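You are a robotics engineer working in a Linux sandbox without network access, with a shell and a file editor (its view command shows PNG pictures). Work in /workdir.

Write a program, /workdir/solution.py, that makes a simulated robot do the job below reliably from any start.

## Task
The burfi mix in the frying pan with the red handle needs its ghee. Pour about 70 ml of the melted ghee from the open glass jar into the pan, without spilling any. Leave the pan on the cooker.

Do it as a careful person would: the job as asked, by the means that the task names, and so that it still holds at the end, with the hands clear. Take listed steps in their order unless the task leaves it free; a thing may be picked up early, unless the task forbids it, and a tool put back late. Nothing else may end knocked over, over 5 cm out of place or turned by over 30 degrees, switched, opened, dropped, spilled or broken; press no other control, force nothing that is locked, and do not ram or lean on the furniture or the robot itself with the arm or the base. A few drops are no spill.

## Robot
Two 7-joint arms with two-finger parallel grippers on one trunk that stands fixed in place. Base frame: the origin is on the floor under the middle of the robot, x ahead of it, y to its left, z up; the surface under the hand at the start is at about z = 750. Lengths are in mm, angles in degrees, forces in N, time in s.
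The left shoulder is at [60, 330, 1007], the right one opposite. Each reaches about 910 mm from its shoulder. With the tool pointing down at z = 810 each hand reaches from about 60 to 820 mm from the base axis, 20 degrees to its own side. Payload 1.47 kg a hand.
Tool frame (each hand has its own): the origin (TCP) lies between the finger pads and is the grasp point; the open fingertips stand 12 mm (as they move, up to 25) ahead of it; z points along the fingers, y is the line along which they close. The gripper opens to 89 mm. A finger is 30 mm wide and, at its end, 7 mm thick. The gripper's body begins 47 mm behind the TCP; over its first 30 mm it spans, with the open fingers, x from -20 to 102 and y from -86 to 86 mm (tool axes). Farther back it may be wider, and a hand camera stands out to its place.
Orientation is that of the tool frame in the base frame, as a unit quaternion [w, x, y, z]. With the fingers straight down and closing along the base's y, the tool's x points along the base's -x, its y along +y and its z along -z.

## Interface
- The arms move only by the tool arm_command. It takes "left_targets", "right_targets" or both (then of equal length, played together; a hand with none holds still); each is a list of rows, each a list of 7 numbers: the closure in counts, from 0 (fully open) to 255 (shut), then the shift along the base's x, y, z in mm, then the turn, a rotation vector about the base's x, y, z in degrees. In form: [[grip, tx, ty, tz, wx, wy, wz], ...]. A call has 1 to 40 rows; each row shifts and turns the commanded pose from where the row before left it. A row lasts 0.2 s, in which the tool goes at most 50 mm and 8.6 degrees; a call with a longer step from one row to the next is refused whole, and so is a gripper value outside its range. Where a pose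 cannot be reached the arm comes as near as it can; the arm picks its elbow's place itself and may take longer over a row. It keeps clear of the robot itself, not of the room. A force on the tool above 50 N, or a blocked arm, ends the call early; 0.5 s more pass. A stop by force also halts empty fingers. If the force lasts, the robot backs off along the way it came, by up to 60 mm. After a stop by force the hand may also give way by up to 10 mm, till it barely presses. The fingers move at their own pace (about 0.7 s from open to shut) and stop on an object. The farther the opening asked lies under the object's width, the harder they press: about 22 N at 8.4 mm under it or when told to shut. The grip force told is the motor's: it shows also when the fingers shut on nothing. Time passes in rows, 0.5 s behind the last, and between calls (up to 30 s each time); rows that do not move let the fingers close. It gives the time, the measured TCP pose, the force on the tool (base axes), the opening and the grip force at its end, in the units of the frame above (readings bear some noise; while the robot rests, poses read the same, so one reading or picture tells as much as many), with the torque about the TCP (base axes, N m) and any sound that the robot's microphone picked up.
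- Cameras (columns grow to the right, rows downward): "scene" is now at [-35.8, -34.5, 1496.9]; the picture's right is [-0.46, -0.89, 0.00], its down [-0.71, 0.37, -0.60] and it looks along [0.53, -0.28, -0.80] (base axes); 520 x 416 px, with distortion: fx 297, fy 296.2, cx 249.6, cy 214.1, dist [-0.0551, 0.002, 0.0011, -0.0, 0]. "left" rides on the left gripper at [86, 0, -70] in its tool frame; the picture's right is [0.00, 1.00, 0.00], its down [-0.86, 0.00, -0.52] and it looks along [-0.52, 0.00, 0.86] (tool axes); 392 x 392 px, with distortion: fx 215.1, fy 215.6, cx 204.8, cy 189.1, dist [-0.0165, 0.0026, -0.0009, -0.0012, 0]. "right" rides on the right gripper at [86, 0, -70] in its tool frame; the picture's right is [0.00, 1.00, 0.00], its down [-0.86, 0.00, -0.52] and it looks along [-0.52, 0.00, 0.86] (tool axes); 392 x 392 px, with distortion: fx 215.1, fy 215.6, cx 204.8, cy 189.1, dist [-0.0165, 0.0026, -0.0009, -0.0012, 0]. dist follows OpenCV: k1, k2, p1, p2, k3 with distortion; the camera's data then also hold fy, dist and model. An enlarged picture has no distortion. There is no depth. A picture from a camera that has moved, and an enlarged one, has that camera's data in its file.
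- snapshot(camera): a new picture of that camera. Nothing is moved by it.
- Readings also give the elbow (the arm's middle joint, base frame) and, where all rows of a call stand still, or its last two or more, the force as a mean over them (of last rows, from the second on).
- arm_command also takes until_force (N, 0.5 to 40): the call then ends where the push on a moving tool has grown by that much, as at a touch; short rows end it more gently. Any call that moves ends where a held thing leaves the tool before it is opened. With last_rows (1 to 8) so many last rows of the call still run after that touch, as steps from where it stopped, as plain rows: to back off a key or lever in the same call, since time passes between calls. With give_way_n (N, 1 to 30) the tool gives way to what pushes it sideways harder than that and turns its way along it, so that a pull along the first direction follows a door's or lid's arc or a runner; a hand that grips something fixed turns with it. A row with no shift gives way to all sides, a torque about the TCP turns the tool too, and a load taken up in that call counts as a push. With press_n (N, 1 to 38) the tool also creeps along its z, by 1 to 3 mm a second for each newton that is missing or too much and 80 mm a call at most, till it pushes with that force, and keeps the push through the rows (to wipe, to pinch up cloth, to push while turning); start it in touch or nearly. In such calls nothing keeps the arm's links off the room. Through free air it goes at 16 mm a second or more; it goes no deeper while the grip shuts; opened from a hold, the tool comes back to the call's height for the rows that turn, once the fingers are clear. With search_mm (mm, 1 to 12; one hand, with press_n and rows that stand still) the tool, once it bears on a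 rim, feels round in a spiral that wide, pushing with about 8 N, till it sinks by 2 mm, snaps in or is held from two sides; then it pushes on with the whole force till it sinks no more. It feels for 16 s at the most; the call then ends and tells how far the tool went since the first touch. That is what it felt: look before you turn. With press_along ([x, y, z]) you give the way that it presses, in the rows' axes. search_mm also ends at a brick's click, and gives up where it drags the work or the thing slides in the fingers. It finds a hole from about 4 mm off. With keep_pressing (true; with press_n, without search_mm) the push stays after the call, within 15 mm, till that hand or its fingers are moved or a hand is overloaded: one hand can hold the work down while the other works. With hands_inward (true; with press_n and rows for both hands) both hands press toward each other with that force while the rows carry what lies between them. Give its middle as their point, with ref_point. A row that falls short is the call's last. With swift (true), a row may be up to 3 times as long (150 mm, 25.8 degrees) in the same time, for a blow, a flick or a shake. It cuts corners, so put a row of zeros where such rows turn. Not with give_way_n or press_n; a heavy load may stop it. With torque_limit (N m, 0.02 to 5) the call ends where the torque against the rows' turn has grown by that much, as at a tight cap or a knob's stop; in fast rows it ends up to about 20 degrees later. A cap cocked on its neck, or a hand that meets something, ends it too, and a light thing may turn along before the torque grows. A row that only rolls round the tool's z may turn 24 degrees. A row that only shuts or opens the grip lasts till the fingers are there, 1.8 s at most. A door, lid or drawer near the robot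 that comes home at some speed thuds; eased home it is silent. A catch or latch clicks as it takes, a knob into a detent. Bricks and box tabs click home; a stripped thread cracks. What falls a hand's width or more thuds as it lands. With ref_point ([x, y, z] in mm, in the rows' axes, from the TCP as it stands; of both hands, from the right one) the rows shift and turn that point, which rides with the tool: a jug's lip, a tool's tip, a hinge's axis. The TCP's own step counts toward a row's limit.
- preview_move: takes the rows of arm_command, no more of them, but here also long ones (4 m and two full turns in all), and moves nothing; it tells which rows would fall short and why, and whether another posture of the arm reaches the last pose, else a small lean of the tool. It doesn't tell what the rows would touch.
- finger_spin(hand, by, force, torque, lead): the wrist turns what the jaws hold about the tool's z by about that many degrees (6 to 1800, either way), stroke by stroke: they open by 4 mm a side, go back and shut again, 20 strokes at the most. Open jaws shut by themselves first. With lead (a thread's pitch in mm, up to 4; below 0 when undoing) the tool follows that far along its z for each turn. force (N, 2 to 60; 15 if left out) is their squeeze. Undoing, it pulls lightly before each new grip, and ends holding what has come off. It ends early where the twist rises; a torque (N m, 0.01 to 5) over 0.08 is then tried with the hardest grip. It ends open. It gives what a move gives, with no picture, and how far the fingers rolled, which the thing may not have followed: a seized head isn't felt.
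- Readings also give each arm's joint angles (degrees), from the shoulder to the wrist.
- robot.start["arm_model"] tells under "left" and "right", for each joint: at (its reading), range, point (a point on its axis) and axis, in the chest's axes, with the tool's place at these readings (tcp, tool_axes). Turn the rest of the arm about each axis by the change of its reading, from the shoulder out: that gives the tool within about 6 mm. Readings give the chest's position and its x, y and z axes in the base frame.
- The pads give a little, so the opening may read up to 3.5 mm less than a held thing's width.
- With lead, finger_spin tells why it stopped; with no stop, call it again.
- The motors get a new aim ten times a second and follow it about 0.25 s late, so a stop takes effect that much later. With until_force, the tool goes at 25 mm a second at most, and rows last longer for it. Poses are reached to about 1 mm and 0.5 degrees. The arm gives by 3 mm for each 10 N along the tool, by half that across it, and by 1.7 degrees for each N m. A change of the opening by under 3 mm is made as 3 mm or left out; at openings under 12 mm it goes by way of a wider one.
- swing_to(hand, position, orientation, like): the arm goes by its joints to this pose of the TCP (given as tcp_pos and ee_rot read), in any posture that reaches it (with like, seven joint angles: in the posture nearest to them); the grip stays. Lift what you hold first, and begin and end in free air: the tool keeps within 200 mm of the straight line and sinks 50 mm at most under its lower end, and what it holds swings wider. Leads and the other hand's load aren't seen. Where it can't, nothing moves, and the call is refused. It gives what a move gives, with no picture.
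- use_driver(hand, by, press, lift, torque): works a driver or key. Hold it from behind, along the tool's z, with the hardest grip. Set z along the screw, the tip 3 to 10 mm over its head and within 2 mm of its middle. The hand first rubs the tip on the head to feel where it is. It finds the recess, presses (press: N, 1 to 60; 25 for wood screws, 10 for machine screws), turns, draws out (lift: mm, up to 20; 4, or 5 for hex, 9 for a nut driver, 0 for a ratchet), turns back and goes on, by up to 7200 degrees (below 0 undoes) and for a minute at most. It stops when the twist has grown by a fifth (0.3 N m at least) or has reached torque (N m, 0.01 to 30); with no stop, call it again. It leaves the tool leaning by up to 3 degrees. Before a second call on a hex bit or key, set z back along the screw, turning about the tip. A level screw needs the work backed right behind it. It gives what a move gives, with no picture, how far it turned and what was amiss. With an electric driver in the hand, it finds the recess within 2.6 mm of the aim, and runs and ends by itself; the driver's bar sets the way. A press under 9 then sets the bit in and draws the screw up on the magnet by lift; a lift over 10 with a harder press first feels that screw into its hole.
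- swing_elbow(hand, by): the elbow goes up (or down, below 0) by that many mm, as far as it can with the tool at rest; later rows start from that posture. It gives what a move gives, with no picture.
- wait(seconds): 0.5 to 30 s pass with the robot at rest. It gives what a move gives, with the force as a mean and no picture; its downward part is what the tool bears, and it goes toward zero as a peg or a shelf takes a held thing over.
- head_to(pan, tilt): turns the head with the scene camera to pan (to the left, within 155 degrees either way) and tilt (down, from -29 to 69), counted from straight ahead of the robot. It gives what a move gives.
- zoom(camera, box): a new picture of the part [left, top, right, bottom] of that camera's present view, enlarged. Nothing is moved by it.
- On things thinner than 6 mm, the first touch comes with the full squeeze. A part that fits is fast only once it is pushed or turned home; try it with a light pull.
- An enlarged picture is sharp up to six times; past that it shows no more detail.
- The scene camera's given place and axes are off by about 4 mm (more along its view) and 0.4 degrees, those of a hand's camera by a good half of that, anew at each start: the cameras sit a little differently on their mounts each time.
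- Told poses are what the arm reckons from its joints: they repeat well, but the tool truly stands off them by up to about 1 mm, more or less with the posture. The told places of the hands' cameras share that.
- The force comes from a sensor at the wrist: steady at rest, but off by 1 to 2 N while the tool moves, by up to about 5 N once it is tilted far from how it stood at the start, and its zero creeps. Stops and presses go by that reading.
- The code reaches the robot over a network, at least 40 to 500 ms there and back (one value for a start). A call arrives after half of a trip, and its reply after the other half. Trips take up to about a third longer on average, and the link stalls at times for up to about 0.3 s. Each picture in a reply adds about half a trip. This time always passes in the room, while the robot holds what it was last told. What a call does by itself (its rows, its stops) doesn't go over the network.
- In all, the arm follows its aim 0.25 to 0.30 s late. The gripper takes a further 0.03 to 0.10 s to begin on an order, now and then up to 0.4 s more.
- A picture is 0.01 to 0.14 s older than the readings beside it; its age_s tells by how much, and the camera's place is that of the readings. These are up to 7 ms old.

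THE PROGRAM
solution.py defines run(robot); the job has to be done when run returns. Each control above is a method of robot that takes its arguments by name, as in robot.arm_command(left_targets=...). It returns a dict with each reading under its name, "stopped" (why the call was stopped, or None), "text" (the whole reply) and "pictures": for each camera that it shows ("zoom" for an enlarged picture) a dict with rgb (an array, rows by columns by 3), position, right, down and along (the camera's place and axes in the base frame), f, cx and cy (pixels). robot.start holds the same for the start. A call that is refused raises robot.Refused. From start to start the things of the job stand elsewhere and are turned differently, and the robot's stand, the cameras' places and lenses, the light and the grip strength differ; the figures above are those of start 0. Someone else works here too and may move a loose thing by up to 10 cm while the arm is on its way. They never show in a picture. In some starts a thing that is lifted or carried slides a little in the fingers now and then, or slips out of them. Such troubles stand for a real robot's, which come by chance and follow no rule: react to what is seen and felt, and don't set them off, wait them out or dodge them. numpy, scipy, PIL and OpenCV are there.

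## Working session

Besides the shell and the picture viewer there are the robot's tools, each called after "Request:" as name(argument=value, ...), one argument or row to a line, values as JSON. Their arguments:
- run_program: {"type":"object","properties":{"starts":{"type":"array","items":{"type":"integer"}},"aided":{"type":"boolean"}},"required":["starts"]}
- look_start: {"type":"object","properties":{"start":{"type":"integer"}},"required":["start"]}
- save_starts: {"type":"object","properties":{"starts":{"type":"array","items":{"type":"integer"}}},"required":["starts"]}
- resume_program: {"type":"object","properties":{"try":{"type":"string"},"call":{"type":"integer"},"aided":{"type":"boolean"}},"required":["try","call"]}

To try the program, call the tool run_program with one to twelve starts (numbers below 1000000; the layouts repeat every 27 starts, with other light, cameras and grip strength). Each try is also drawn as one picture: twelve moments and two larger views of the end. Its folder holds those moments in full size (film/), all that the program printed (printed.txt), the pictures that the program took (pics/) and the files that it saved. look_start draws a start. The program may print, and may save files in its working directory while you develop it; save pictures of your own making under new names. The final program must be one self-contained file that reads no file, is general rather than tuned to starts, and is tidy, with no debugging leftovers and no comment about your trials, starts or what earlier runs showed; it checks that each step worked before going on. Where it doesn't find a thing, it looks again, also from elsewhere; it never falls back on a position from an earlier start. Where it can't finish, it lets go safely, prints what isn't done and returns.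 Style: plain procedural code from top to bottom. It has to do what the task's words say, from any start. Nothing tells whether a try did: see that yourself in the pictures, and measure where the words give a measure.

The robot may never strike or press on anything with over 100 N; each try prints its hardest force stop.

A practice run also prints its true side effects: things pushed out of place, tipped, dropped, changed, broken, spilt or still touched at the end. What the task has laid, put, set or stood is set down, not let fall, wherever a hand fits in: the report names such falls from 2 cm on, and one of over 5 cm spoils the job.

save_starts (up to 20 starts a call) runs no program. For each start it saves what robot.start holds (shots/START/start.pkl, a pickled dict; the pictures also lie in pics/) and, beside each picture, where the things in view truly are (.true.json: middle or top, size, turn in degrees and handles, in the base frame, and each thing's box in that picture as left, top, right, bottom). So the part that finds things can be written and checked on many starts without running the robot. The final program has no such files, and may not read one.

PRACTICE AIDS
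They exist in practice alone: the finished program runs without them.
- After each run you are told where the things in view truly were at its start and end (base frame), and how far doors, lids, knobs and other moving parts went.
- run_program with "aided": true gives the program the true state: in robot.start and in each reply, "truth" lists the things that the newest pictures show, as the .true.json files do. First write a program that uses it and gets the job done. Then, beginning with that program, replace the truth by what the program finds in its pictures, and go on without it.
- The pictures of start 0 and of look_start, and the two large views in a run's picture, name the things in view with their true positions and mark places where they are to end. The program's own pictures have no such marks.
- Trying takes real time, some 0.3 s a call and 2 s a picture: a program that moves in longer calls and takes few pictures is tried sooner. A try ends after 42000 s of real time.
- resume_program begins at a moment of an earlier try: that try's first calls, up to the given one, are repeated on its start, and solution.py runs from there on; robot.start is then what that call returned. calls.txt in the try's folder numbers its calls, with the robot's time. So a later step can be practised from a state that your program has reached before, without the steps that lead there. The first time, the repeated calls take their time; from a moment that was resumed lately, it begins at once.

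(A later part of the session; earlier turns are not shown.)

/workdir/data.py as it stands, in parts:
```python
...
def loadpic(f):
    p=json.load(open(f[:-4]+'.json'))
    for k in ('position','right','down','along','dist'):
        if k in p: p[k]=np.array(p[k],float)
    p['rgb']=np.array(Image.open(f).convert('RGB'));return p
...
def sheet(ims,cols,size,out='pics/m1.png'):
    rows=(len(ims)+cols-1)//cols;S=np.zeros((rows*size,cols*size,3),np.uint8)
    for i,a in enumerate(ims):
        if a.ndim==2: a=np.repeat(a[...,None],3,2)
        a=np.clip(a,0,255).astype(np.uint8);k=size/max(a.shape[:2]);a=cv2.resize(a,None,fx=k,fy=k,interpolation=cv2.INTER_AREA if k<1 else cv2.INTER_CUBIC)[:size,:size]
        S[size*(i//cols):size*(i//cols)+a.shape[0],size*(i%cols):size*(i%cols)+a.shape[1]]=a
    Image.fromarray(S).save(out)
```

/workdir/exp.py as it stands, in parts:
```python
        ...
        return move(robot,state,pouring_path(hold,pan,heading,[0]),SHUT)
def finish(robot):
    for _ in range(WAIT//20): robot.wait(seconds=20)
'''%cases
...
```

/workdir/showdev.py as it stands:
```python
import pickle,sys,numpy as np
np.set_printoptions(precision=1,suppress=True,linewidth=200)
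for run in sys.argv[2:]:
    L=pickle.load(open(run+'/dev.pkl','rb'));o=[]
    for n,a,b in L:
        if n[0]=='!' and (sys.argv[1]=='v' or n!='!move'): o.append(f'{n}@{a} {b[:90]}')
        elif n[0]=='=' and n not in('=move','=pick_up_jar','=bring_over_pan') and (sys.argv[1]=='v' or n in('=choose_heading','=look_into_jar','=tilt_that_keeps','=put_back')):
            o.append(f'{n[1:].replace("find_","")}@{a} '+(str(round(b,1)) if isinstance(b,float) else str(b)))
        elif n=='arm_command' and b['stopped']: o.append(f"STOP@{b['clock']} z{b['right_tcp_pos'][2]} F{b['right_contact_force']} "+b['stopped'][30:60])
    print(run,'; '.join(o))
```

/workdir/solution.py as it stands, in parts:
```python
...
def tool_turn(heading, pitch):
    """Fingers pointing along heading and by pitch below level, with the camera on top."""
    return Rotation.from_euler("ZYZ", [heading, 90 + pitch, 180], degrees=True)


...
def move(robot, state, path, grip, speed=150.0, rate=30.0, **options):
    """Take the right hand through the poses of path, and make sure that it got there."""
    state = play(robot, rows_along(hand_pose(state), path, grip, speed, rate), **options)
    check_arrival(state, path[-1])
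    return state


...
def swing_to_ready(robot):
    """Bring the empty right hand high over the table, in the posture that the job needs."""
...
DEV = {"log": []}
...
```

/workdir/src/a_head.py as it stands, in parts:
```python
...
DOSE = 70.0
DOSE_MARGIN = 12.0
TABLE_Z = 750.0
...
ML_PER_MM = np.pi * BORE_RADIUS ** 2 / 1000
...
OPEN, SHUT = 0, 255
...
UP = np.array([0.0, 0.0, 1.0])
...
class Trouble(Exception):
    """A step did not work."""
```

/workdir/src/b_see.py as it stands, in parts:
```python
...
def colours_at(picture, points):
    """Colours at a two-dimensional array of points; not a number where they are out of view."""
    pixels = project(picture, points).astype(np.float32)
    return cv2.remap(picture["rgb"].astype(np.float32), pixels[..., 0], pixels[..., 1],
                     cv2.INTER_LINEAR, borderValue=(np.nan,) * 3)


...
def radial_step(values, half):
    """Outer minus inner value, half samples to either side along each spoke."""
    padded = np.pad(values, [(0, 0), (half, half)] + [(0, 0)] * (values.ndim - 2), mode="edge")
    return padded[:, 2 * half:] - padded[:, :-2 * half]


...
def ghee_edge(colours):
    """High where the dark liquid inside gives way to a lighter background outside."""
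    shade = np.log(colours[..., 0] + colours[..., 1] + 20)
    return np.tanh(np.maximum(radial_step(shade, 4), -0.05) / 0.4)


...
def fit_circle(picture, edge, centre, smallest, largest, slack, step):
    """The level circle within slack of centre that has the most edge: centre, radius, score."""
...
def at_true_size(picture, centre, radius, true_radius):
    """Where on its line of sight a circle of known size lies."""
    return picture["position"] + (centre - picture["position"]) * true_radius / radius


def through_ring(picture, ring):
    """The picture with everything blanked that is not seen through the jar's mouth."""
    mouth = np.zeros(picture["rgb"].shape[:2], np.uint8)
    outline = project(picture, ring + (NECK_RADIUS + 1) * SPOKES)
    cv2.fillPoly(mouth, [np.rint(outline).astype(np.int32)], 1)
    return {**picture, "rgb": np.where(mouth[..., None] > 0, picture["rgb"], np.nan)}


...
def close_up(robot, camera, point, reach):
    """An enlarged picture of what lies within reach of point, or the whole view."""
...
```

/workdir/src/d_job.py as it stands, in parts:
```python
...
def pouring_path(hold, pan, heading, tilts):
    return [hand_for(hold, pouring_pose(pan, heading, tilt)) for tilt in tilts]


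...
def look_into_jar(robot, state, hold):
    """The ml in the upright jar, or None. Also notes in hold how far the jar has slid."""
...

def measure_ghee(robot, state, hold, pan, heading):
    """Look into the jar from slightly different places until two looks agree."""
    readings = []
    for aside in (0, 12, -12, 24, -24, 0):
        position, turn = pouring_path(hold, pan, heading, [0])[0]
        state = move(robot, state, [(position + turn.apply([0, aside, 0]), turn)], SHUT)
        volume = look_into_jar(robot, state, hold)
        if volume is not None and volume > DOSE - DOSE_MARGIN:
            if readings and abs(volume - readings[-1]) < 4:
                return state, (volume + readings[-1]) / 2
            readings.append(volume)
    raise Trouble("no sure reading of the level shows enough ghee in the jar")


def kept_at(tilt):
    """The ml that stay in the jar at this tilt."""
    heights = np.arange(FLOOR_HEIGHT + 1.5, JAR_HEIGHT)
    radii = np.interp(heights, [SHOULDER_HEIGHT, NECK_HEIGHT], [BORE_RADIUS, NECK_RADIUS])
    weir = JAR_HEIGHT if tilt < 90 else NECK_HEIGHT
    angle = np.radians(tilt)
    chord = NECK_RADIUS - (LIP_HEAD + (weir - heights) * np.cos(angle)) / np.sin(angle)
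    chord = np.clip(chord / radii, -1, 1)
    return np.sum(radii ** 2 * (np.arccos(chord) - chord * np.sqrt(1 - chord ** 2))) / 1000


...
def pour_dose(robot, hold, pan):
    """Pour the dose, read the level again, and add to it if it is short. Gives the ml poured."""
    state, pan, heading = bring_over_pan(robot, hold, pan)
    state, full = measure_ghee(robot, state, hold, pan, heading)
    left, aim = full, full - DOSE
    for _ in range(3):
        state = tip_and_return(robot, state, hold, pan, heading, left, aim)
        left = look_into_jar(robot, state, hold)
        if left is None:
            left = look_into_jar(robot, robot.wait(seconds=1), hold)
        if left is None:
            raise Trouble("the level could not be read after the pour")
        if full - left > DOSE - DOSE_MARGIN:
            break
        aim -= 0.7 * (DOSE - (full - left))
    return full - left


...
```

Request:
run_program(
  starts=[0,2,1,7],
  aided=true,
)

```text
start 0: the program ran to its end; ended at 64 s after 42 calls; force stops 0; side effects: spilled 72 ml or g; spilled 72 ml, and the words allow no drop; something was spilt; picture: runs/015_start0/film.png
truly, at the start (base frame, mm): ghee jar middle [290.0, -57.0, 799.0], turned -170.0 degrees; frying pan middle [607.0, -217.0, 854.0], turned -3.0 degrees; heat key middle [365.0, -302.0, 811.0], slid to -0.0 (shut 0.0, open 0.0); power key middle [365.0, -325.0, 811.0], slid to -0.0 (shut 0.0, open 0.0); plus key middle [365.0, -98.0, 811.0], slid to -0.0 (shut 0.0, open 0.0); minus key middle [365.0, -75.0, 811.0], slid to -0.0 (shut 0.0, open 0.0); induction cooker middle [532.0, -200.0, 781.0], turned 90.0 degrees; ghee lump middle [512.0, -422.0, 763.0]; ghee jar lid middle [320.0, 160.0, 757.0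], turned 90.0 degrees; checked towel middle [355.0, -492.0, 754.0], its own corners [[412.0, -598.0, 751.0], [410.0, -374.0, 751.0], [291.0, -390.0, 763.0], [294.0, -609.0, 757.0]], 34% lying open; flowered plate middle [537.0, -441.0, 760.0], turned 90.0 degrees; polythene sheet middle [573.0, -417.0, 764.0], its own corners [[635.0, -459.0, 771.0], [563.0, -344.0, 776.0], [565.0, -357.0, 777.0], [618.0, -458.0, 797.0]], 44% lying open; wooden paddle middle [432.0, 263.0, 755.0], turned 90.0 degrees; mixer jar lid middle [328.0, 275.0, 769.0], turned 90.0 degrees
truly, at the end (base frame, mm): ghee jar middle [289.0, -57.0, 799.0], turned -170.0 degrees; frying pan middle [607.0, -217.0, 854.0], turned -3.0 degrees; minus key middle [365.0, -75.0, 811.0], slid to -0.0 (shut 0.0, open 0.0); plus key middle [365.0, -98.0, 811.0], slid to -0.0 (shut 0.0, open 0.0); ghee jar lid middle [320.0, 160.0, 757.0], turned 90.0 degrees; heat key middle [365.0, -302.0, 811.0], slid to -0.0 (shut 0.0, open 0.0); power key middle [365.0, -325.0, 811.0], slid to -0.0 (shut 0.0, open 0.0); mixer grinder middle [384.0, 463.0, 816.0], turned -30.0 degrees; mixer jar lid middle [328.0, 275.0, 769.0], turned 90.0 degrees; induction cooker middle [532.0, -200.0, 781.0], turned 90.0 degrees; speed knob middle [334.0, 377.0, 800.0], turned to 0.0 degrees (shut 0.0, open 120.0); wooden paddle middle [432.0, 263.0, 755.0], turned 90.0 degrees; white plate middle [599.0, 105.0, 760.0], turned 90.0 degrees
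truly, parts that move: heat key slides from 0 (shut) to 0 (open) mm: -0 at the start, -0 to -0 on the way, -0 at the end; power key slides from 0 (shut) to 0 (open) mm: -0 at the start, -0 to -0 on the way, -0 at the end; plus key slides from 0 (shut) to 0 (open) mm: -0 at the start, -0 to -0 on the way, -0 at the end; minus key slides from 0 (shut) to 0 (open) mm: -0 at the start, -0 to -0 on the way, -0 at the end; speed knob turns from 0 (shut) to 120 (open) degrees: 0 at the start, 0 to 0 on the way, 0 at the end
{'CAL': (440, 60)}
Poured about 68 ml of ghee into the pan.

start 2: the program ran to its end; ended at 72 s after 42 calls; force stops 0; side effects: spilled 70 ml or g; spilled 70 ml, and the words allow no drop; something was spilt; picture: runs/015_start2/film.png
truly, at the start (base frame, mm): ghee jar middle [310.0, 24.0, 799.0], turned -52.0 degrees; frying pan middle [593.0, -197.0, 854.0], turned -62.0 degrees; plus key middle [365.0, -98.0, 811.0], slid to -0.0 (shut 0.0, open 0.0); heat key middle [365.0, -302.0, 811.0], slid to -0.0 (shut 0.0, open 0.0); minus key middle [365.0, -75.0, 811.0], slid to -0.0 (shut 0.0, open 0.0); ghee jar lid middle [320.0, 160.0, 757.0], turned 90.0 degrees; power key middle [365.0, -325.0, 811.0], slid to -0.0 (shut 0.0, open 0.0); wooden paddle middle [432.0, 263.0, 755.0], turned 90.0 degrees; mixer jar lid middle [328.0, 275.0, 769.0], turned 90.0 degrees; speed knob middle [334.0, 377.0, 800.0], turned to 0.0 degrees (shut 0.0, open 120.0); induction cooker middle [532.0, -200.0, 781.0], turned 90.0 degrees; burfi portion middle [517.0, 299.0, 771.0]; white plate middle [599.0, 105.0, 760.0], turned 90.0 degrees; mixer grinder middle [384.0, 463.0, 816.0], turned -30.0 degrees; wooden board middle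 [575.0, 325.0, 756.0], turned 93.0 degrees; burfi portion middle [573.0, 358.0, 772.0]
truly, at the end (base frame, mm): ghee jar middle [310.0, 22.0, 799.0], turned -53.0 degrees; frying pan middle [593.0, -197.0, 854.0], turned -62.0 degrees; minus key middle [365.0, -75.0, 811.0], slid to -0.0 (shut 0.0, open 0.0); ghee jar lid middle [320.0, 160.0, 757.0], turned 90.0 degrees; plus key middle [365.0, -98.0, 811.0], slid to -0.0 (shut 0.0, open 0.0); mixer jar lid middle [328.0, 275.0, 769.0], turned 90.0 degrees; wooden paddle middle [432.0, 263.0, 755.0], turned 90.0 degrees; mixer grinder middle [384.0, 463.0, 816.0], turned -30.0 degrees; speed knob middle [334.0, 377.0, 800.0], turned to 0.0 degrees (shut 0.0, open 120.0); heat key middle [365.0, -302.0, 811.0], slid to -0.0 (shut 0.0, open 0.0); white plate middle [599.0, 105.0, 760.0], turned 90.0 degrees; induction cooker middle [532.0, -200.0, 781.0], turned 90.0 degrees; burfi portion middle [517.0, 299.0, 771.0]
truly, parts that move: plus key slides from 0 (shut) to 0 (open) mm: -0 at the start, -0 to -0 on the way, -0 at the end; heat key slides from 0 (shut) to 0 (open) mm: -0 at the start, -0 to -0 on the way, -0 at the end; minus key slides from 0 (shut) to 0 (open) mm: -0 at the start, -0 to -0 on the way, -0 at the end; power key slides from 0 (shut) to 0 (open) mm: -0 at the start, -0 to -0 on the way, -0 at the end; speed knob turns from 0 (shut) to 120 (open) degrees: 0 at the start, 0 to 0 on the way, 0 at the end
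{'CAL': (440, 80)}
Poured about 72 ml of ghee into the pan.

start 1: the program ran to its end; ended at 81 s after 54 calls; force stops 0; side effects: none; picture: runs/015_start1/film.png
truly, at the start (base frame, mm): ghee jar middle [357.0, 80.0, 799.0], turned 87.0 degrees; frying pan middle [580.0, -208.0, 854.0], turned -108.0 degrees; ghee jar lid middle [320.0, 160.0, 757.0], turned 90.0 degrees; minus key middle [365.0, -75.0, 811.0], slid to -0.0 (shut 0.0, open 0.0); plus key middle [365.0, -98.0, 811.0], slid to -0.0 (shut 0.0, open 0.0); heat key middle [365.0, -302.0, 811.0], slid to -0.0 (shut 0.0, open 0.0); power key middle [365.0, -325.0, 811.0], slid to -0.0 (shut 0.0, open 0.0); wooden paddle middle [432.0, 263.0, 755.0], turned 90.0 degrees; mixer jar lid middle [328.0, 275.0, 769.0], turned 90.0 degrees; speed knob middle [334.0, 377.0, 800.0], turned to 0.0 degrees (shut 0.0, open 120.0); burfi portion middle [517.0, 299.0, 771.0]; induction cooker middle [532.0, -200.0, 781.0], turned 90.0 degrees; white plate middle [599.0, 105.0, 760.0], turned 90.0 degrees
truly, at the end (base frame, mm): ghee jar middle [356.0, 80.0, 799.0], turned 87.0 degrees; frying pan middle [580.0, -208.0, 854.0], turned -108.0 degrees; ghee jar lid middle [320.0, 160.0, 757.0], turned 90.0 degrees; minus key middle [365.0, -75.0, 811.0], slid to -0.0 (shut 0.0, open 0.0); plus key middle [365.0, -98.0, 811.0], slid to -0.0 (shut 0.0, open 0.0); mixer jar lid middle [328.0, 275.0, 769.0], turned 90.0 degrees; wooden paddle middle [432.0, 263.0, 755.0], turned 90.0 degrees; speed knob middle [334.0, 377.0, 800.0], turned to 0.0 degrees (shut 0.0, open 120.0); burfi portion middle [517.0, 299.0, 771.0]; mixer grinder middle [384.0, 463.0, 816.0], turned -30.0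 degrees; white plate middle [599.0, 105.0, 760.0], turned 90.0 degrees; induction cooker middle [532.0, -200.0, 781.0], turned 90.0 degrees; wooden board middle [575.0, 325.0, 756.0], turned 93.0 degrees; burfi portion middle [573.0, 358.0, 772.0]; burfi portion middle [628.0, 309.0, 771.0]
truly, parts that move: minus key slides from 0 (shut) to 0 (open) mm: -0 at the start, -0 to -0 on the way, -0 at the end; plus key slides from 0 (shut) to 0 (open) mm: -0 at the start, -0 to -0 on the way, -0 at the end; heat key slides from 0 (shut) to 0 (open) mm: -0 at the start, -0 to -0 on the way, -0 at the end; power key slides from 0 (shut) to 0 (open) mm: -0 at the start, -0 to -0 on the way, -0 at the end; speed knob turns from 0 (shut) to 120 (open) degrees: 0 at the start, 0 to 0 on the way, 0 at the end
{'SHORT': 25}
Not done as asked: poured about 87 ml of ghee into the pan.

start 7: the program ran to its end; ended at 85 s after 42 calls; force stops 0; side effects: spilled 4 ml, and the words allow no drop; picture: runs/015_start7/film.png
truly, at the start (base frame, mm): ghee jar middle [257.0, 103.0, 799.0], turned 169.0 degrees; frying pan middle [521.0, -142.0, 854.0], turned 142.0 degrees; heat key middle [315.0, -252.0, 811.0], slid to -0.0 (shut 0.0, open 0.0); power key middle [315.0, -275.0, 811.0], slid to -0.0 (shut 0.0, open 0.0); minus key middle [315.0, -25.0, 811.0], slid to -0.0 (shut 0.0, open 0.0); plus key middle [315.0, -48.0, 811.0], slid to -0.0 (shut 0.0, open 0.0); induction cooker middle [482.0, -150.0, 781.0], turned 90.0 degrees; ghee jar lid middle [270.0, 210.0, 757.0], turned 90.0 degrees; wooden paddle middle [382.0, 313.0, 755.0], turned 90.0 degrees; white plate middle [549.0, 155.0, 760.0], turned 90.0 degrees; mixer jar lid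 middle [278.0, 325.0, 769.0], turned 90.0 degrees; burfi portion middle [467.0, 349.0, 771.0]
truly, at the end (base frame, mm): ghee jar middle [258.0, 104.0, 799.0], turned 169.0 degrees; frying pan middle [521.0, -142.0, 854.0], turned 142.0 degrees; minus key middle [315.0, -25.0, 811.0], slid to -0.0 (shut 0.0, open 0.0); ghee jar lid middle [270.0, 210.0, 757.0], turned 90.0 degrees; plus key middle [315.0, -48.0, 811.0], slid to -0.0 (shut 0.0, open 0.0); mixer jar lid middle [278.0, 325.0, 769.0], turned 90.0 degrees; wooden paddle middle [382.0, 313.0, 755.0], turned 90.0 degrees; mixer grinder middle [334.0, 513.0, 816.0], turned -30.0 degrees; speed knob middle [284.0, 427.0, 800.0], turned to 0.0 degrees (shut 0.0, open 120.0); white plate middle [549.0, 155.0, 760.0], turned 90.0 degrees; burfi portion middle [467.0, 349.0, 771.0]; induction cooker middle [482.0, -150.0, 781.0], turned 90.0 degrees; burfi portion middle [523.0, 408.0, 772.0]
truly, parts that move: heat key slides from 0 (shut) to 0 (open) mm: -0 at the start, -0 to -0 on the way, -0 at the end; power key slides from 0 (shut) to 0 (open) mm: -0 at the start, -0 to -0 on the way, -0 at the end; minus key slides from 0 (shut) to 0 (open) mm: -0 at the start, -0 to -0 on the way, -0 at the end; plus key slides from 0 (shut) to 0 (open) mm: -0 at the start, -0 to -0 on the way, -0 at the end; speed knob turns from 0 (shut) to 120 (open) degrees: 0 at the start, 0 to 0 on the way, 0 at the end
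{'HOLD_TIME': 15}
Poured about 73 ml of ghee into the pan.
```

```bash
cd /workdir; python3 showdev.py s runs/015_start*; python3 - <<'E'
from data import *
ims=[]
for r in ('015_start1','015_start7'):
    f=sorted(glob.glob(f'runs/{r}/pics/*_right.png'))[-1]
    ims.append(np.array(Image.open(f).convert('RGB'))[:260,130:390]*1.3)
f=sorted(glob.glob('runs/015_start1/pics/*_zoom.png'));print(f)
for x in f[-5:]+sorted(glob.glob('runs/015_start7/pics/*_zoom.png'))[-1:]: ims.append(np.array(Image.open(x).convert('RGB')))
sheet(ims,4,340)
E
```

```text
runs/015_start0 choose_heading@9.7 -15; look_into_jar@29.9 125.0; look_into_jar@31.0 126.8; tilt_that_keeps@34.2 68.3; tilt_that_keeps@34.2 82.6; look_into_jar@51.4 58.1; STOP@58.9 z805.3 F[-0.1, -0.2, 0.1]  the force on the tool changed; put_back@64.1 None
runs/015_start1 choose_heading@8.9 -10; look_into_jar@30.7 96.2; look_into_jar@32.1 102.1; look_into_jar@33.6 97.2; look_into_jar@35.2 104.3; look_into_jar@36.7 102.8; tilt_that_keeps@36.7 72.6; tilt_that_keeps@36.7 82.0; look_into_jar@51.2 60.9; tilt_that_keeps@51.2 81.5; tilt_that_keeps@51.2 96.1; look_into_jar@67.0 16.4; STOP@74.9 z806.1 F[0.4, 1.2, -0.7]  the force on the tool changed; put_back@80.8 None
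runs/015_start2 choose_heading@10.2 -20; look_into_jar@34.0 93.0; look_into_jar@35.8 92.8; tilt_that_keeps@39.2 74.7; tilt_that_keeps@39.2 91.6; look_into_jar@57.4 21.3; STOP@65.6 z805.8 F[3.3, -0.4, 2.4]  the force on the tool changed; put_back@71.5 None
runs/015_start7 choose_heading@9.9 0; look_into_jar@36.4 93.5; look_into_jar@38.4 93.3; tilt_that_keeps@38.4 74.6; tilt_that_keeps@38.4 91.4; look_into_jar@68.5 20.8; STOP@77.9 z805.9 F[-0.8, -0.3, 0.1]  the force on the tool changed; put_back@84.1 None
['runs/015_start1/pics/004_zoom.png', 'runs/015_start1/pics/018_zoom.png', 'runs/015_start1/pics/028_zoom.png', 'runs/015_start1/pics/031_zoom.png', 'runs/015_start1/pics/035_zoom.png', 'runs/015_start1/pics/038_zoom.png', 'runs/015_start1/pics/041_zoom.png', 'runs/015_start1/pics/048_zoom.png', 'runs/015_start1/pics/055_zoom.png']
```

View /workdir/pics/m1.png

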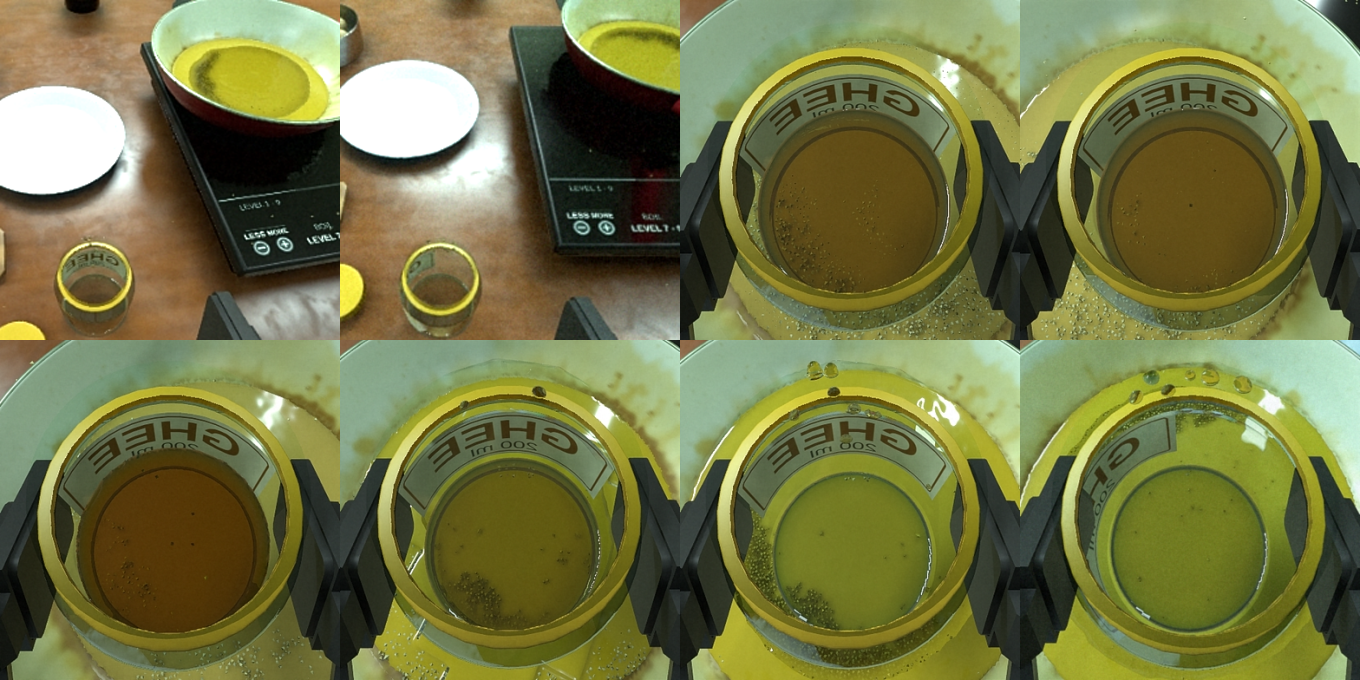

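```bash
cd /workdir && cat > tlev.py <<'E'
from data import *
import sys
exec(open('src/a_head.py').read()+open('src/b_see.py').read())
def cases(run):
    L=pickle.load(open(run+'/dev.pkl','rb'));Z=sorted(glob.glob(run+'/pics/*_zoom.png'));out=[];k=-1;ring=None
    for n,a,b in L:
        if n=='zoom':k+=1
        if n=='=find_held_ring':ring=b
        if n=='=find_surface':out.append((Z[k],ring,b))
    return out
if __name__=='__main__':
    ims=[]
    for f,ring,surf in cases('runs/015_start1')[:4]:
        p=loadpic(f);q=through_ring(p,ring)
        c,r,s=fit_circle(q,ghee_edge,ring-55*UP,26,41,7,0.1)
        # polar view about the fitted circle
        rad=np.arange(r-8,r+8,0.05);A=np.linspace(0,2*np.pi,640);S=np.c_[np.cos(A),np.sin(A),0*A]
        im=np.nan_to_num(colours_at(p,c+rad[:,None,None]*S[None]))*2.2
        im[160,::8]=(255,0,0);ims.append(im[::-1]);print(f,r,s,(ring-surf).round(1))
    Image.fromarray(np.vstack([np.hstack(ims[:2]),np.hstack(ims[2:])]).clip(0,255).astype(np.uint8)).save('pics/m1.png')
E
python3 tlev.py
```

```text
runs/015_start1/pics/028_zoom.png 33.08028490655124 0.3926618993282318 [ 0.2  0.1 48.4]
runs/015_start1/pics/031_zoom.png 33.567780311778186 0.3727201521396637 [ 0.5 -0.3 46.5]
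runs/015_start1/pics/035_zoom.png 33.16040764655918 0.37770432233810425 [-0.2 -0.1 48.1]
runs/015_start1/pics/038_zoom.png 33.74921713154763 0.390573650598526 [ 0.9 -0.7 45.8]
```

View /workdir/pics/m1.png

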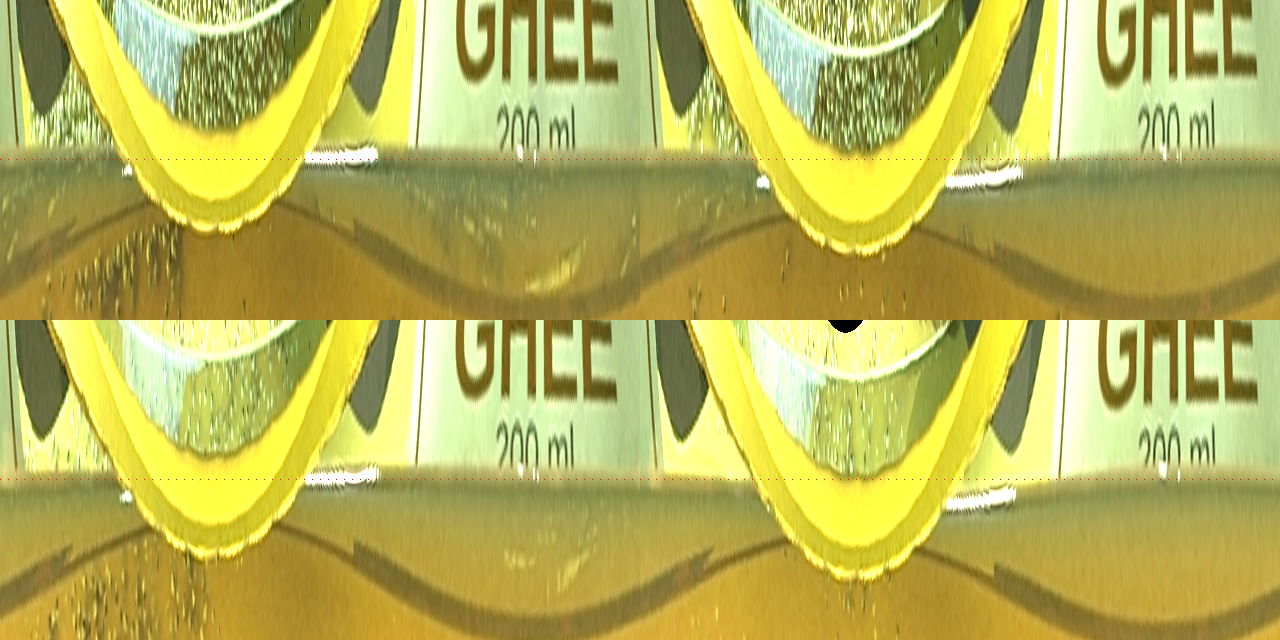

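View /workdir/runs/015_start7/film.png

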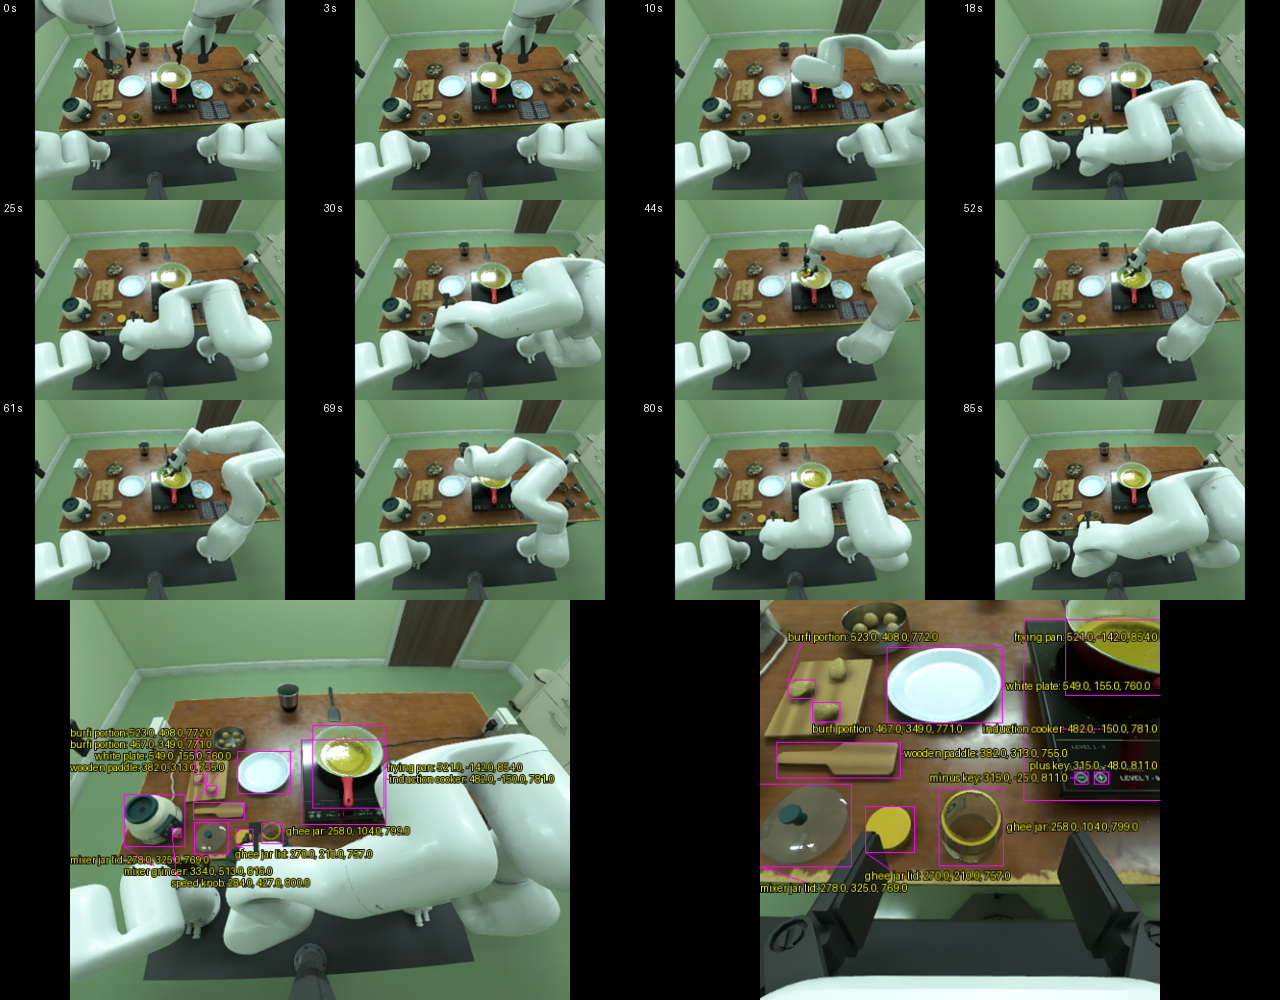

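```bash
cd /workdir && python3 - <<'E'
from data import *
ims=[]
F=sorted(glob.glob('runs/015_start7/film/*.png'))
for i in (1,7,8,11):
    a=np.array(Image.open(F[i]).convert('RGB')).astype(float)
    ims.append(255*(a[90:250,270:430]/255)**0.6)
R=sorted(glob.glob('runs/015_start7/pics/*_right.png'));print(R)
for f in (R[1],R[-1]):
    a=np.array(Image.open(f).convert('RGB')).astype(float)
    ims.append(255*(a[:230,162:392]/255)**0.6)
sheet(ims,3,440)
E
```

```text
['runs/015_start7/pics/000_right.png', 'runs/015_start7/pics/009_right.png', 'runs/015_start7/pics/012_right.png', 'runs/015_start7/pics/014_right.png', 'runs/015_start7/pics/017_right.png', 'runs/015_start7/pics/024_right.png', 'runs/015_start7/pics/028_right.png', 'runs/015_start7/pics/031_right.png', 'runs/015_start7/pics/042_right.png', 'runs/015_start7/pics/053_right.png']
```

View /workdir/pics/m1.png

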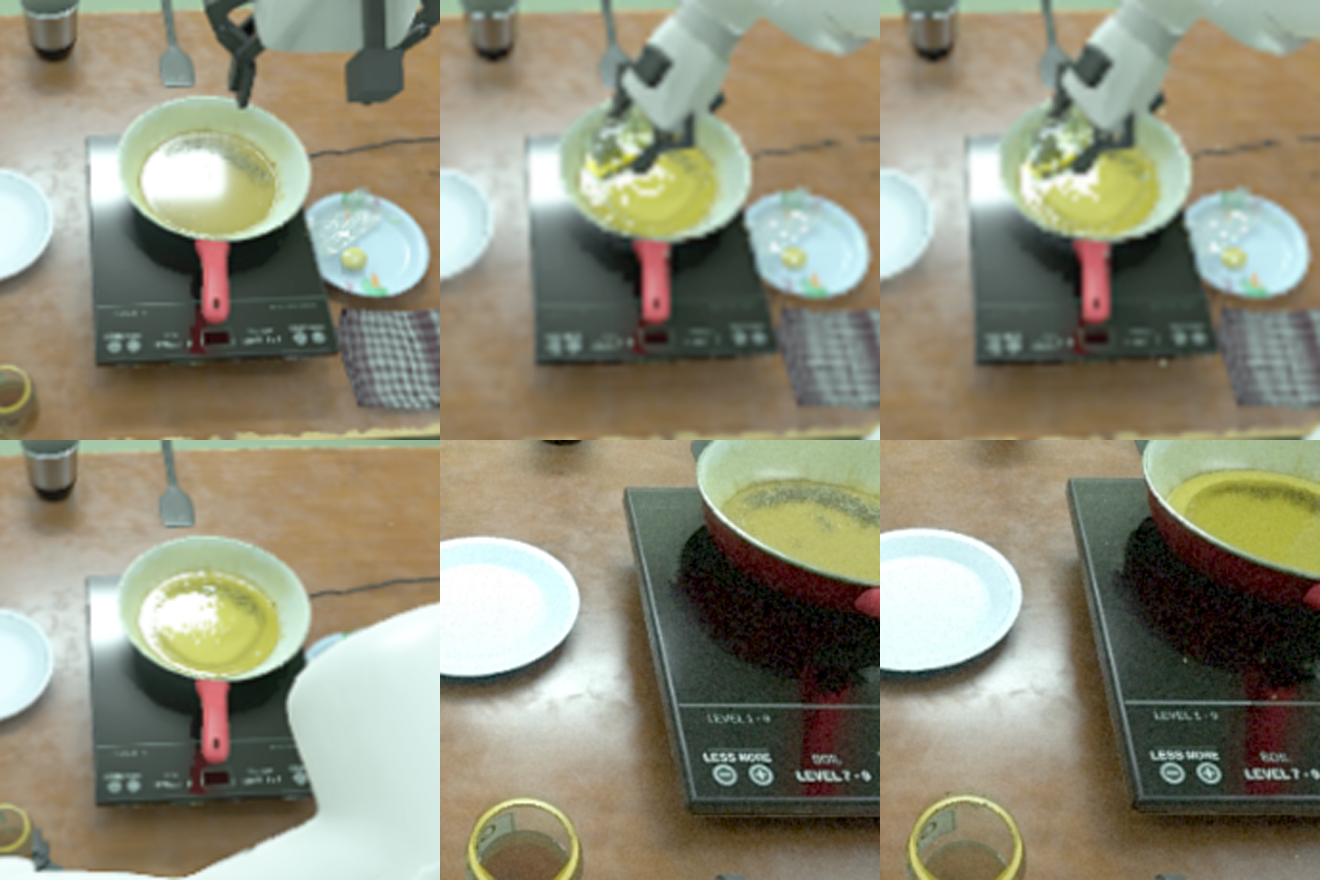

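```bash
cd /workdir && cat > tlev2.py <<'E'
from tlev import *
ims=[]
C=[cases('runs/015_start1')[0],cases('runs/014_start1')[0],cases('runs/014_start0')[0],cases('runs/014_start2')[0],cases('runs/014_start7')[0],cases('runs/014_start0')[2],cases('runs/014_start2')[2],cases('runs/015_start1')[5]]
for f,ring,surf in C:
    p=loadpic(f)
    rad=np.arange(31.5-4,31.5+3,0.05);A=np.linspace(0,2*np.pi,640);S=np.c_[np.cos(A),np.sin(A),0*A]
    im=np.nan_to_num(colours_at(p,surf+rad[:,None,None]*S[None]))*1.8
    im[80,::8]=(255,0,0);ims.append(im[::-1])
Image.fromarray(np.vstack([np.hstack(ims[i:i+2]) for i in range(0,8,2)]).clip(0,255).astype(np.uint8)).save('pics/m1.png')
E
python3 tlev2.py
```

```text
(no output)
```

View /workdir/pics/m1.png

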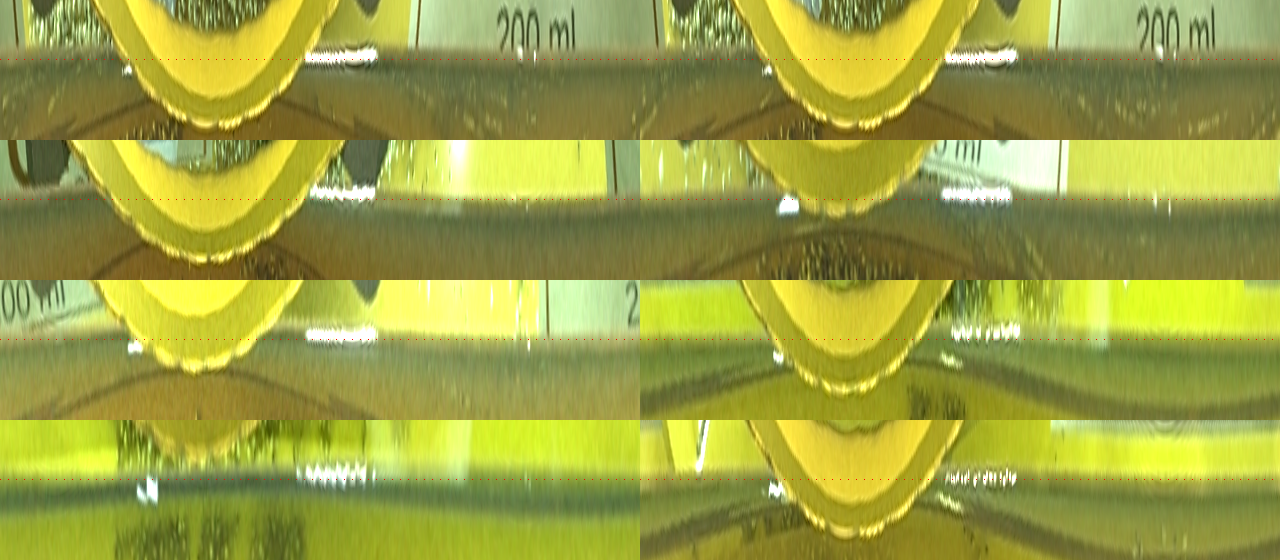

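```bash
cd /workdir && cat > tlev3.py <<'E'
from tlev import *
from scipy.ndimage import maximum_filter
import itertools,multiprocessing as mp
runs=[r for r in sorted(glob.glob('runs/01[3-9]_*')) if glob.glob(r+'/dev.pkl')]
D=[]
for r in runs:
    L=pickle.load(open(r+'/dev.pkl','rb'));ph=0;phs=[]
    for n,a,b in L:
        if n=='=tilt_that_keeps':ph+=1
        if n=='=find_surface':phs.append(ph)
    for (f,ring,s),ph in zip(cases(r),phs): D.append((r.split('start')[1],ph,r[5:8],loadpic(f),ring))
def test(a):
    half,scale,mask,k=a
    def edge(c):
        shade=np.log(c[...,0]+c[...,1]+k)
        st=np.tanh(np.maximum(radial_step(shade,half),-0.05)/scale)
        if mask:
            g=maximum_filter(np.nan_to_num(c[...,2])>200,size=(1,2*half+9));st=np.where(g,np.nan,st)
        return st
    R={};P=[];sc=[]
    for st,ph,run,p,ring in D:
        c,r,s=fit_circle(through_ring(p,ring),edge,ring-55*UP,26,41,7,0.1)
        surf=at_true_size(p,c,r,31.5);v=(83-np.linalg.norm(ring-surf)-3.7)*ML_PER_MM;sc.append(s)
        (R.setdefault(st,[]) if ph==0 else P).append(v)
    return f"{a} minscore {min(sc):.2f} "+' '.join(f'{k}:{np.median(v):.1f}±{np.std(v):.1f}' for k,v in R.items())+' post '+' '.join('%.0f'%v for v in P)
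if __name__=='__main__':
    with mp.Pool(8) as P:
        for o in P.map(test,[(4,.4,0,20),(4,.4,1,20),(6,.6,1,20),(8,.6,0,20),(8,.6,1,20),(8,1.,1,20),(10,1.,1,20),(6,.4,1,200),(8,.4,1,200),(8,.4,0,200),(10,.4,1,200),(3,.2,1,200)]):print(o)
E
time python3 tlev3.py
```

```text
(4, 0.4, 0, 20) minscore 0.37 0:126.2±0.6 1:97.2±3.3 2:93.1±0.3 7:93.2±0.3 post 57 26 23 24 58 61 16 21 21
(4, 0.4, 1, 20) minscore 0.36 0:126.3±0.8 1:102.8±3.7 2:93.0±0.3 7:93.2±0.3 post 56 26 23 24 58 61 17 21 21
(6, 0.6, 1, 20) minscore 0.33 0:124.4±0.6 1:99.5±1.6 2:92.1±0.1 7:93.7±0.9 post 56 29 23 25 59 62 19 22 22
(8, 0.6, 0, 20) minscore 0.36 0:122.7±0.5 1:99.6±0.9 2:90.9±1.6 7:90.3±0.5 post 53 28 24 24 55 63 14 24 23
(8, 0.6, 1, 20) minscore 0.34 0:122.7±0.3 1:99.9±0.8 2:92.6±1.7 7:90.5±0.2 post 53 28 24 25 55 63 15 24 23
(8, 1.0, 1, 20) minscore 0.24 0:123.1±0.4 1:99.9±1.0 2:94.7±1.6 7:90.4±0.5 post 53 28 24 25 54 62 15 24 24
(10, 1.0, 1, 20) minscore 0.23 0:120.4±0.5 1:101.1±1.3 2:94.8±0.2 7:89.9±0.8 post 51 27 26 25 54 63 19 25 26
(6, 0.4, 1, 200) minscore 0.26 0:124.7±0.5 1:99.7±1.8 2:92.3±0.1 7:92.9±1.2 post 56 28 23 25 60 62 19 22 23
(8, 0.4, 1, 200) minscore 0.28 0:123.1±0.6 1:99.9±1.0 2:94.9±1.6 7:90.5±0.5 post 53 28 24 25 55 62 15 24 23
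(8, 0.4, 0, 200) minscore 0.29 0:122.7±0.7 1:99.6±1.0 2:90.9±1.8 7:90.3±0.4 post 53 28 24 24 55 63 14 24 22
(10, 0.4, 1, 200) minscore 0.26 0:120.8±0.6 1:100.9±1.3 2:94.8±2.0 7:89.9±0.7 post 51 27 25 25 54 63 20 24 25
(3, 0.2, 1, 200) minscore 0.30 0:127.3±0.9 1:103.6±1.4 2:93.7±0.1 7:93.9±0.6 post 57 27 23 25 59 61 16 22 22
real	0m3.734s
user	0m6.190s
sys	0m0.410s
```

```bash
cd /workdir && python3 - <<'E'
s=open('src/b_see.py').read()
s=s.replace("np.tanh(np.maximum(radial_step(shade, 4), -0.05) / 0.4)","np.tanh(np.maximum(radial_step(shade, 6), -0.05) / 0.6)")
open('src/b_see.py','w').write(s)
s=open('src/d_job.py').read()
a=s.index('def measure_ghee');b=s.index('def kept_at')
s=s[:a]+'''def measure_ghee(robot, state, hold, pan, heading):
    """Look into the jar from slightly different places until three looks agree."""
    readings = []
    for aside in (0, 12, -12, 6, -6, 18, -18, 0):
        position, turn = pouring_path(hold, pan, heading, [0])[0]
        state = move(robot, state, [(position + turn.apply([0, aside, 0]), turn)], SHUT, speed=40.0)
        volume = look_into_jar(robot, state, hold)
        if volume is not None and volume > DOSE - DOSE_MARGIN:
            readings.append(volume)
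            alike = [other for other in readings if abs(other - volume) < 5]
            if len(alike) >= 3:
                return state, np.mean(alike)
    raise Trouble("no sure reading of the level shows enough ghee in the jar")


'''+s[b:]
s=s.replace("aim -= 0.7 *","aim -= 0.3 *")
open('src/d_job.py','w').write(s)
s=open('src/a_head.py').read()
s=s.replace("DOSE_MARGIN = 12.0","DOSE_MARGIN = 10.0")
open('src/a_head.py','w').write(s)
s=open('exp.py').read()
s=s.replace("def finish(robot):\n","""    if SPECK:
        global survey
        old=survey
        def survey(robot):
            out=old(robot);DEV['pan']=out[0];shoot(robot,'a');return out
SPECK=0
def shoot(robot,tag):
    t=tool_turn(0,90)
    try: robot.swing_to(hand='right',position=[330,-620,1150],orientation=np.roll(t.as_quat(),1).tolist(),like=robot.start['right_joint angles'])
    except robot.Refused as e: print(e)
    P=[close_up(robot,'scene',np.array([*DEV['pan'][:2],812])+[dx,dy,0],150) for dx in(-140,140) for dy in(-140,140)]
    pickle.dump((DEV['pan'],[{k:p[k] for k in('rgb','position','right','down','along','f','cx','cy')} for p in P]),open(tag+'.pkl','wb'))
def finish(robot):
    if SPECK: swing_to_ready(robot);shoot(robot,'b')
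""")
open('exp.py','w').write(s)
E
python3 exp.py "7:SPECK=1,HOLD_TIME=15,LIP_CLEARANCE=5,FOOT_CLEARANCE=-4" "34:SPECK=1" "2:SPECK=1,LIP_CLEARANCE=5,FOOT_CLEARANCE=-4" "29:SPECK=1,HOLD_TIME=1,LIP_CLEARANCE=5,FOOT_CLEARANCE=-4" "0:SPECK=1,HOLD_TIME=9"; python3 -c "import solution"; tail -38 solution.py | cut -c1-200
```

```text
    except Exception: print(traceback.format_exc()[-500:])
    finally: pickle.dump(DEV["log"], open("dev.pkl", "wb"))
def finish(robot): pass

CASES={(353, -171, 1168, 366, 139, 1148, 2406): {'SPECK': 1, 'HOLD_TIME': 15, 'LIP_CLEARANCE': 5, 'FOOT_CLEARANCE': -4}, (341, -193, 1117, 365, 142, 1158, 2438): {'SPECK': 1}, (338, -198, 1131, 370, 1
WAIT=0;CAL=0;SHORT=0;DRY=0
def setup(robot):
    global tip_and_return
    s=robot.start;key=np.array(s['right_tcp_pos']+s['left_tcp_pos']+[s['pictures']['scene']['f']*10])
    if CASES:
        best=min(CASES,key=lambda k:np.linalg.norm(key-k))
        if np.linalg.norm(key-best)<3: globals().update(CASES[best]);print(CASES[best])
    plain=tip_and_return
    def tip_and_return(robot,state,hold,pan,heading,before,after):
        global SHORT,DOSE
        if DRY:
            DOSE=0;return state
        after+=SHORT;SHORT=0
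        if not CAL: return plain(robot,state,hold,pan,heading,before,after)
        spot=np.array([*CAL,pan[2]])
        state=move(robot,state,pouring_path(hold,spot,heading,[0]),SHUT)
        state=plain(robot,state,hold,spot,heading,before,after)
        return move(robot,state,pouring_path(hold,pan,heading,[0]),SHUT)
    if SPECK:
        global survey
        old=survey
        def survey(robot):
            out=old(robot);DEV['pan']=out[0];shoot(robot,'a');return out
SPECK=0
def shoot(robot,tag):
    t=tool_turn(0,90)
    try: robot.swing_to(hand='right',position=[330,-620,1150],orientation=np.roll(t.as_quat(),1).tolist(),like=robot.start['right_joint angles'])
    except robot.Refused as e: print(e)
    P=[close_up(robot,'scene',np.array([*DEV['pan'][:2],812])+[dx,dy,0],150) for dx in(-140,140) for dy in(-140,140)]
    pickle.dump((DEV['pan'],[{k:p[k] for k in('rgb','position','right','down','along','f','cx','cy')} for p in P]),open(tag+'.pkl','wb'))
def finish(robot):
    if SPECK: swing_to_ready(robot);shoot(robot,'b')
    for _ in range(WAIT//20): robot.wait(seconds=20)
```

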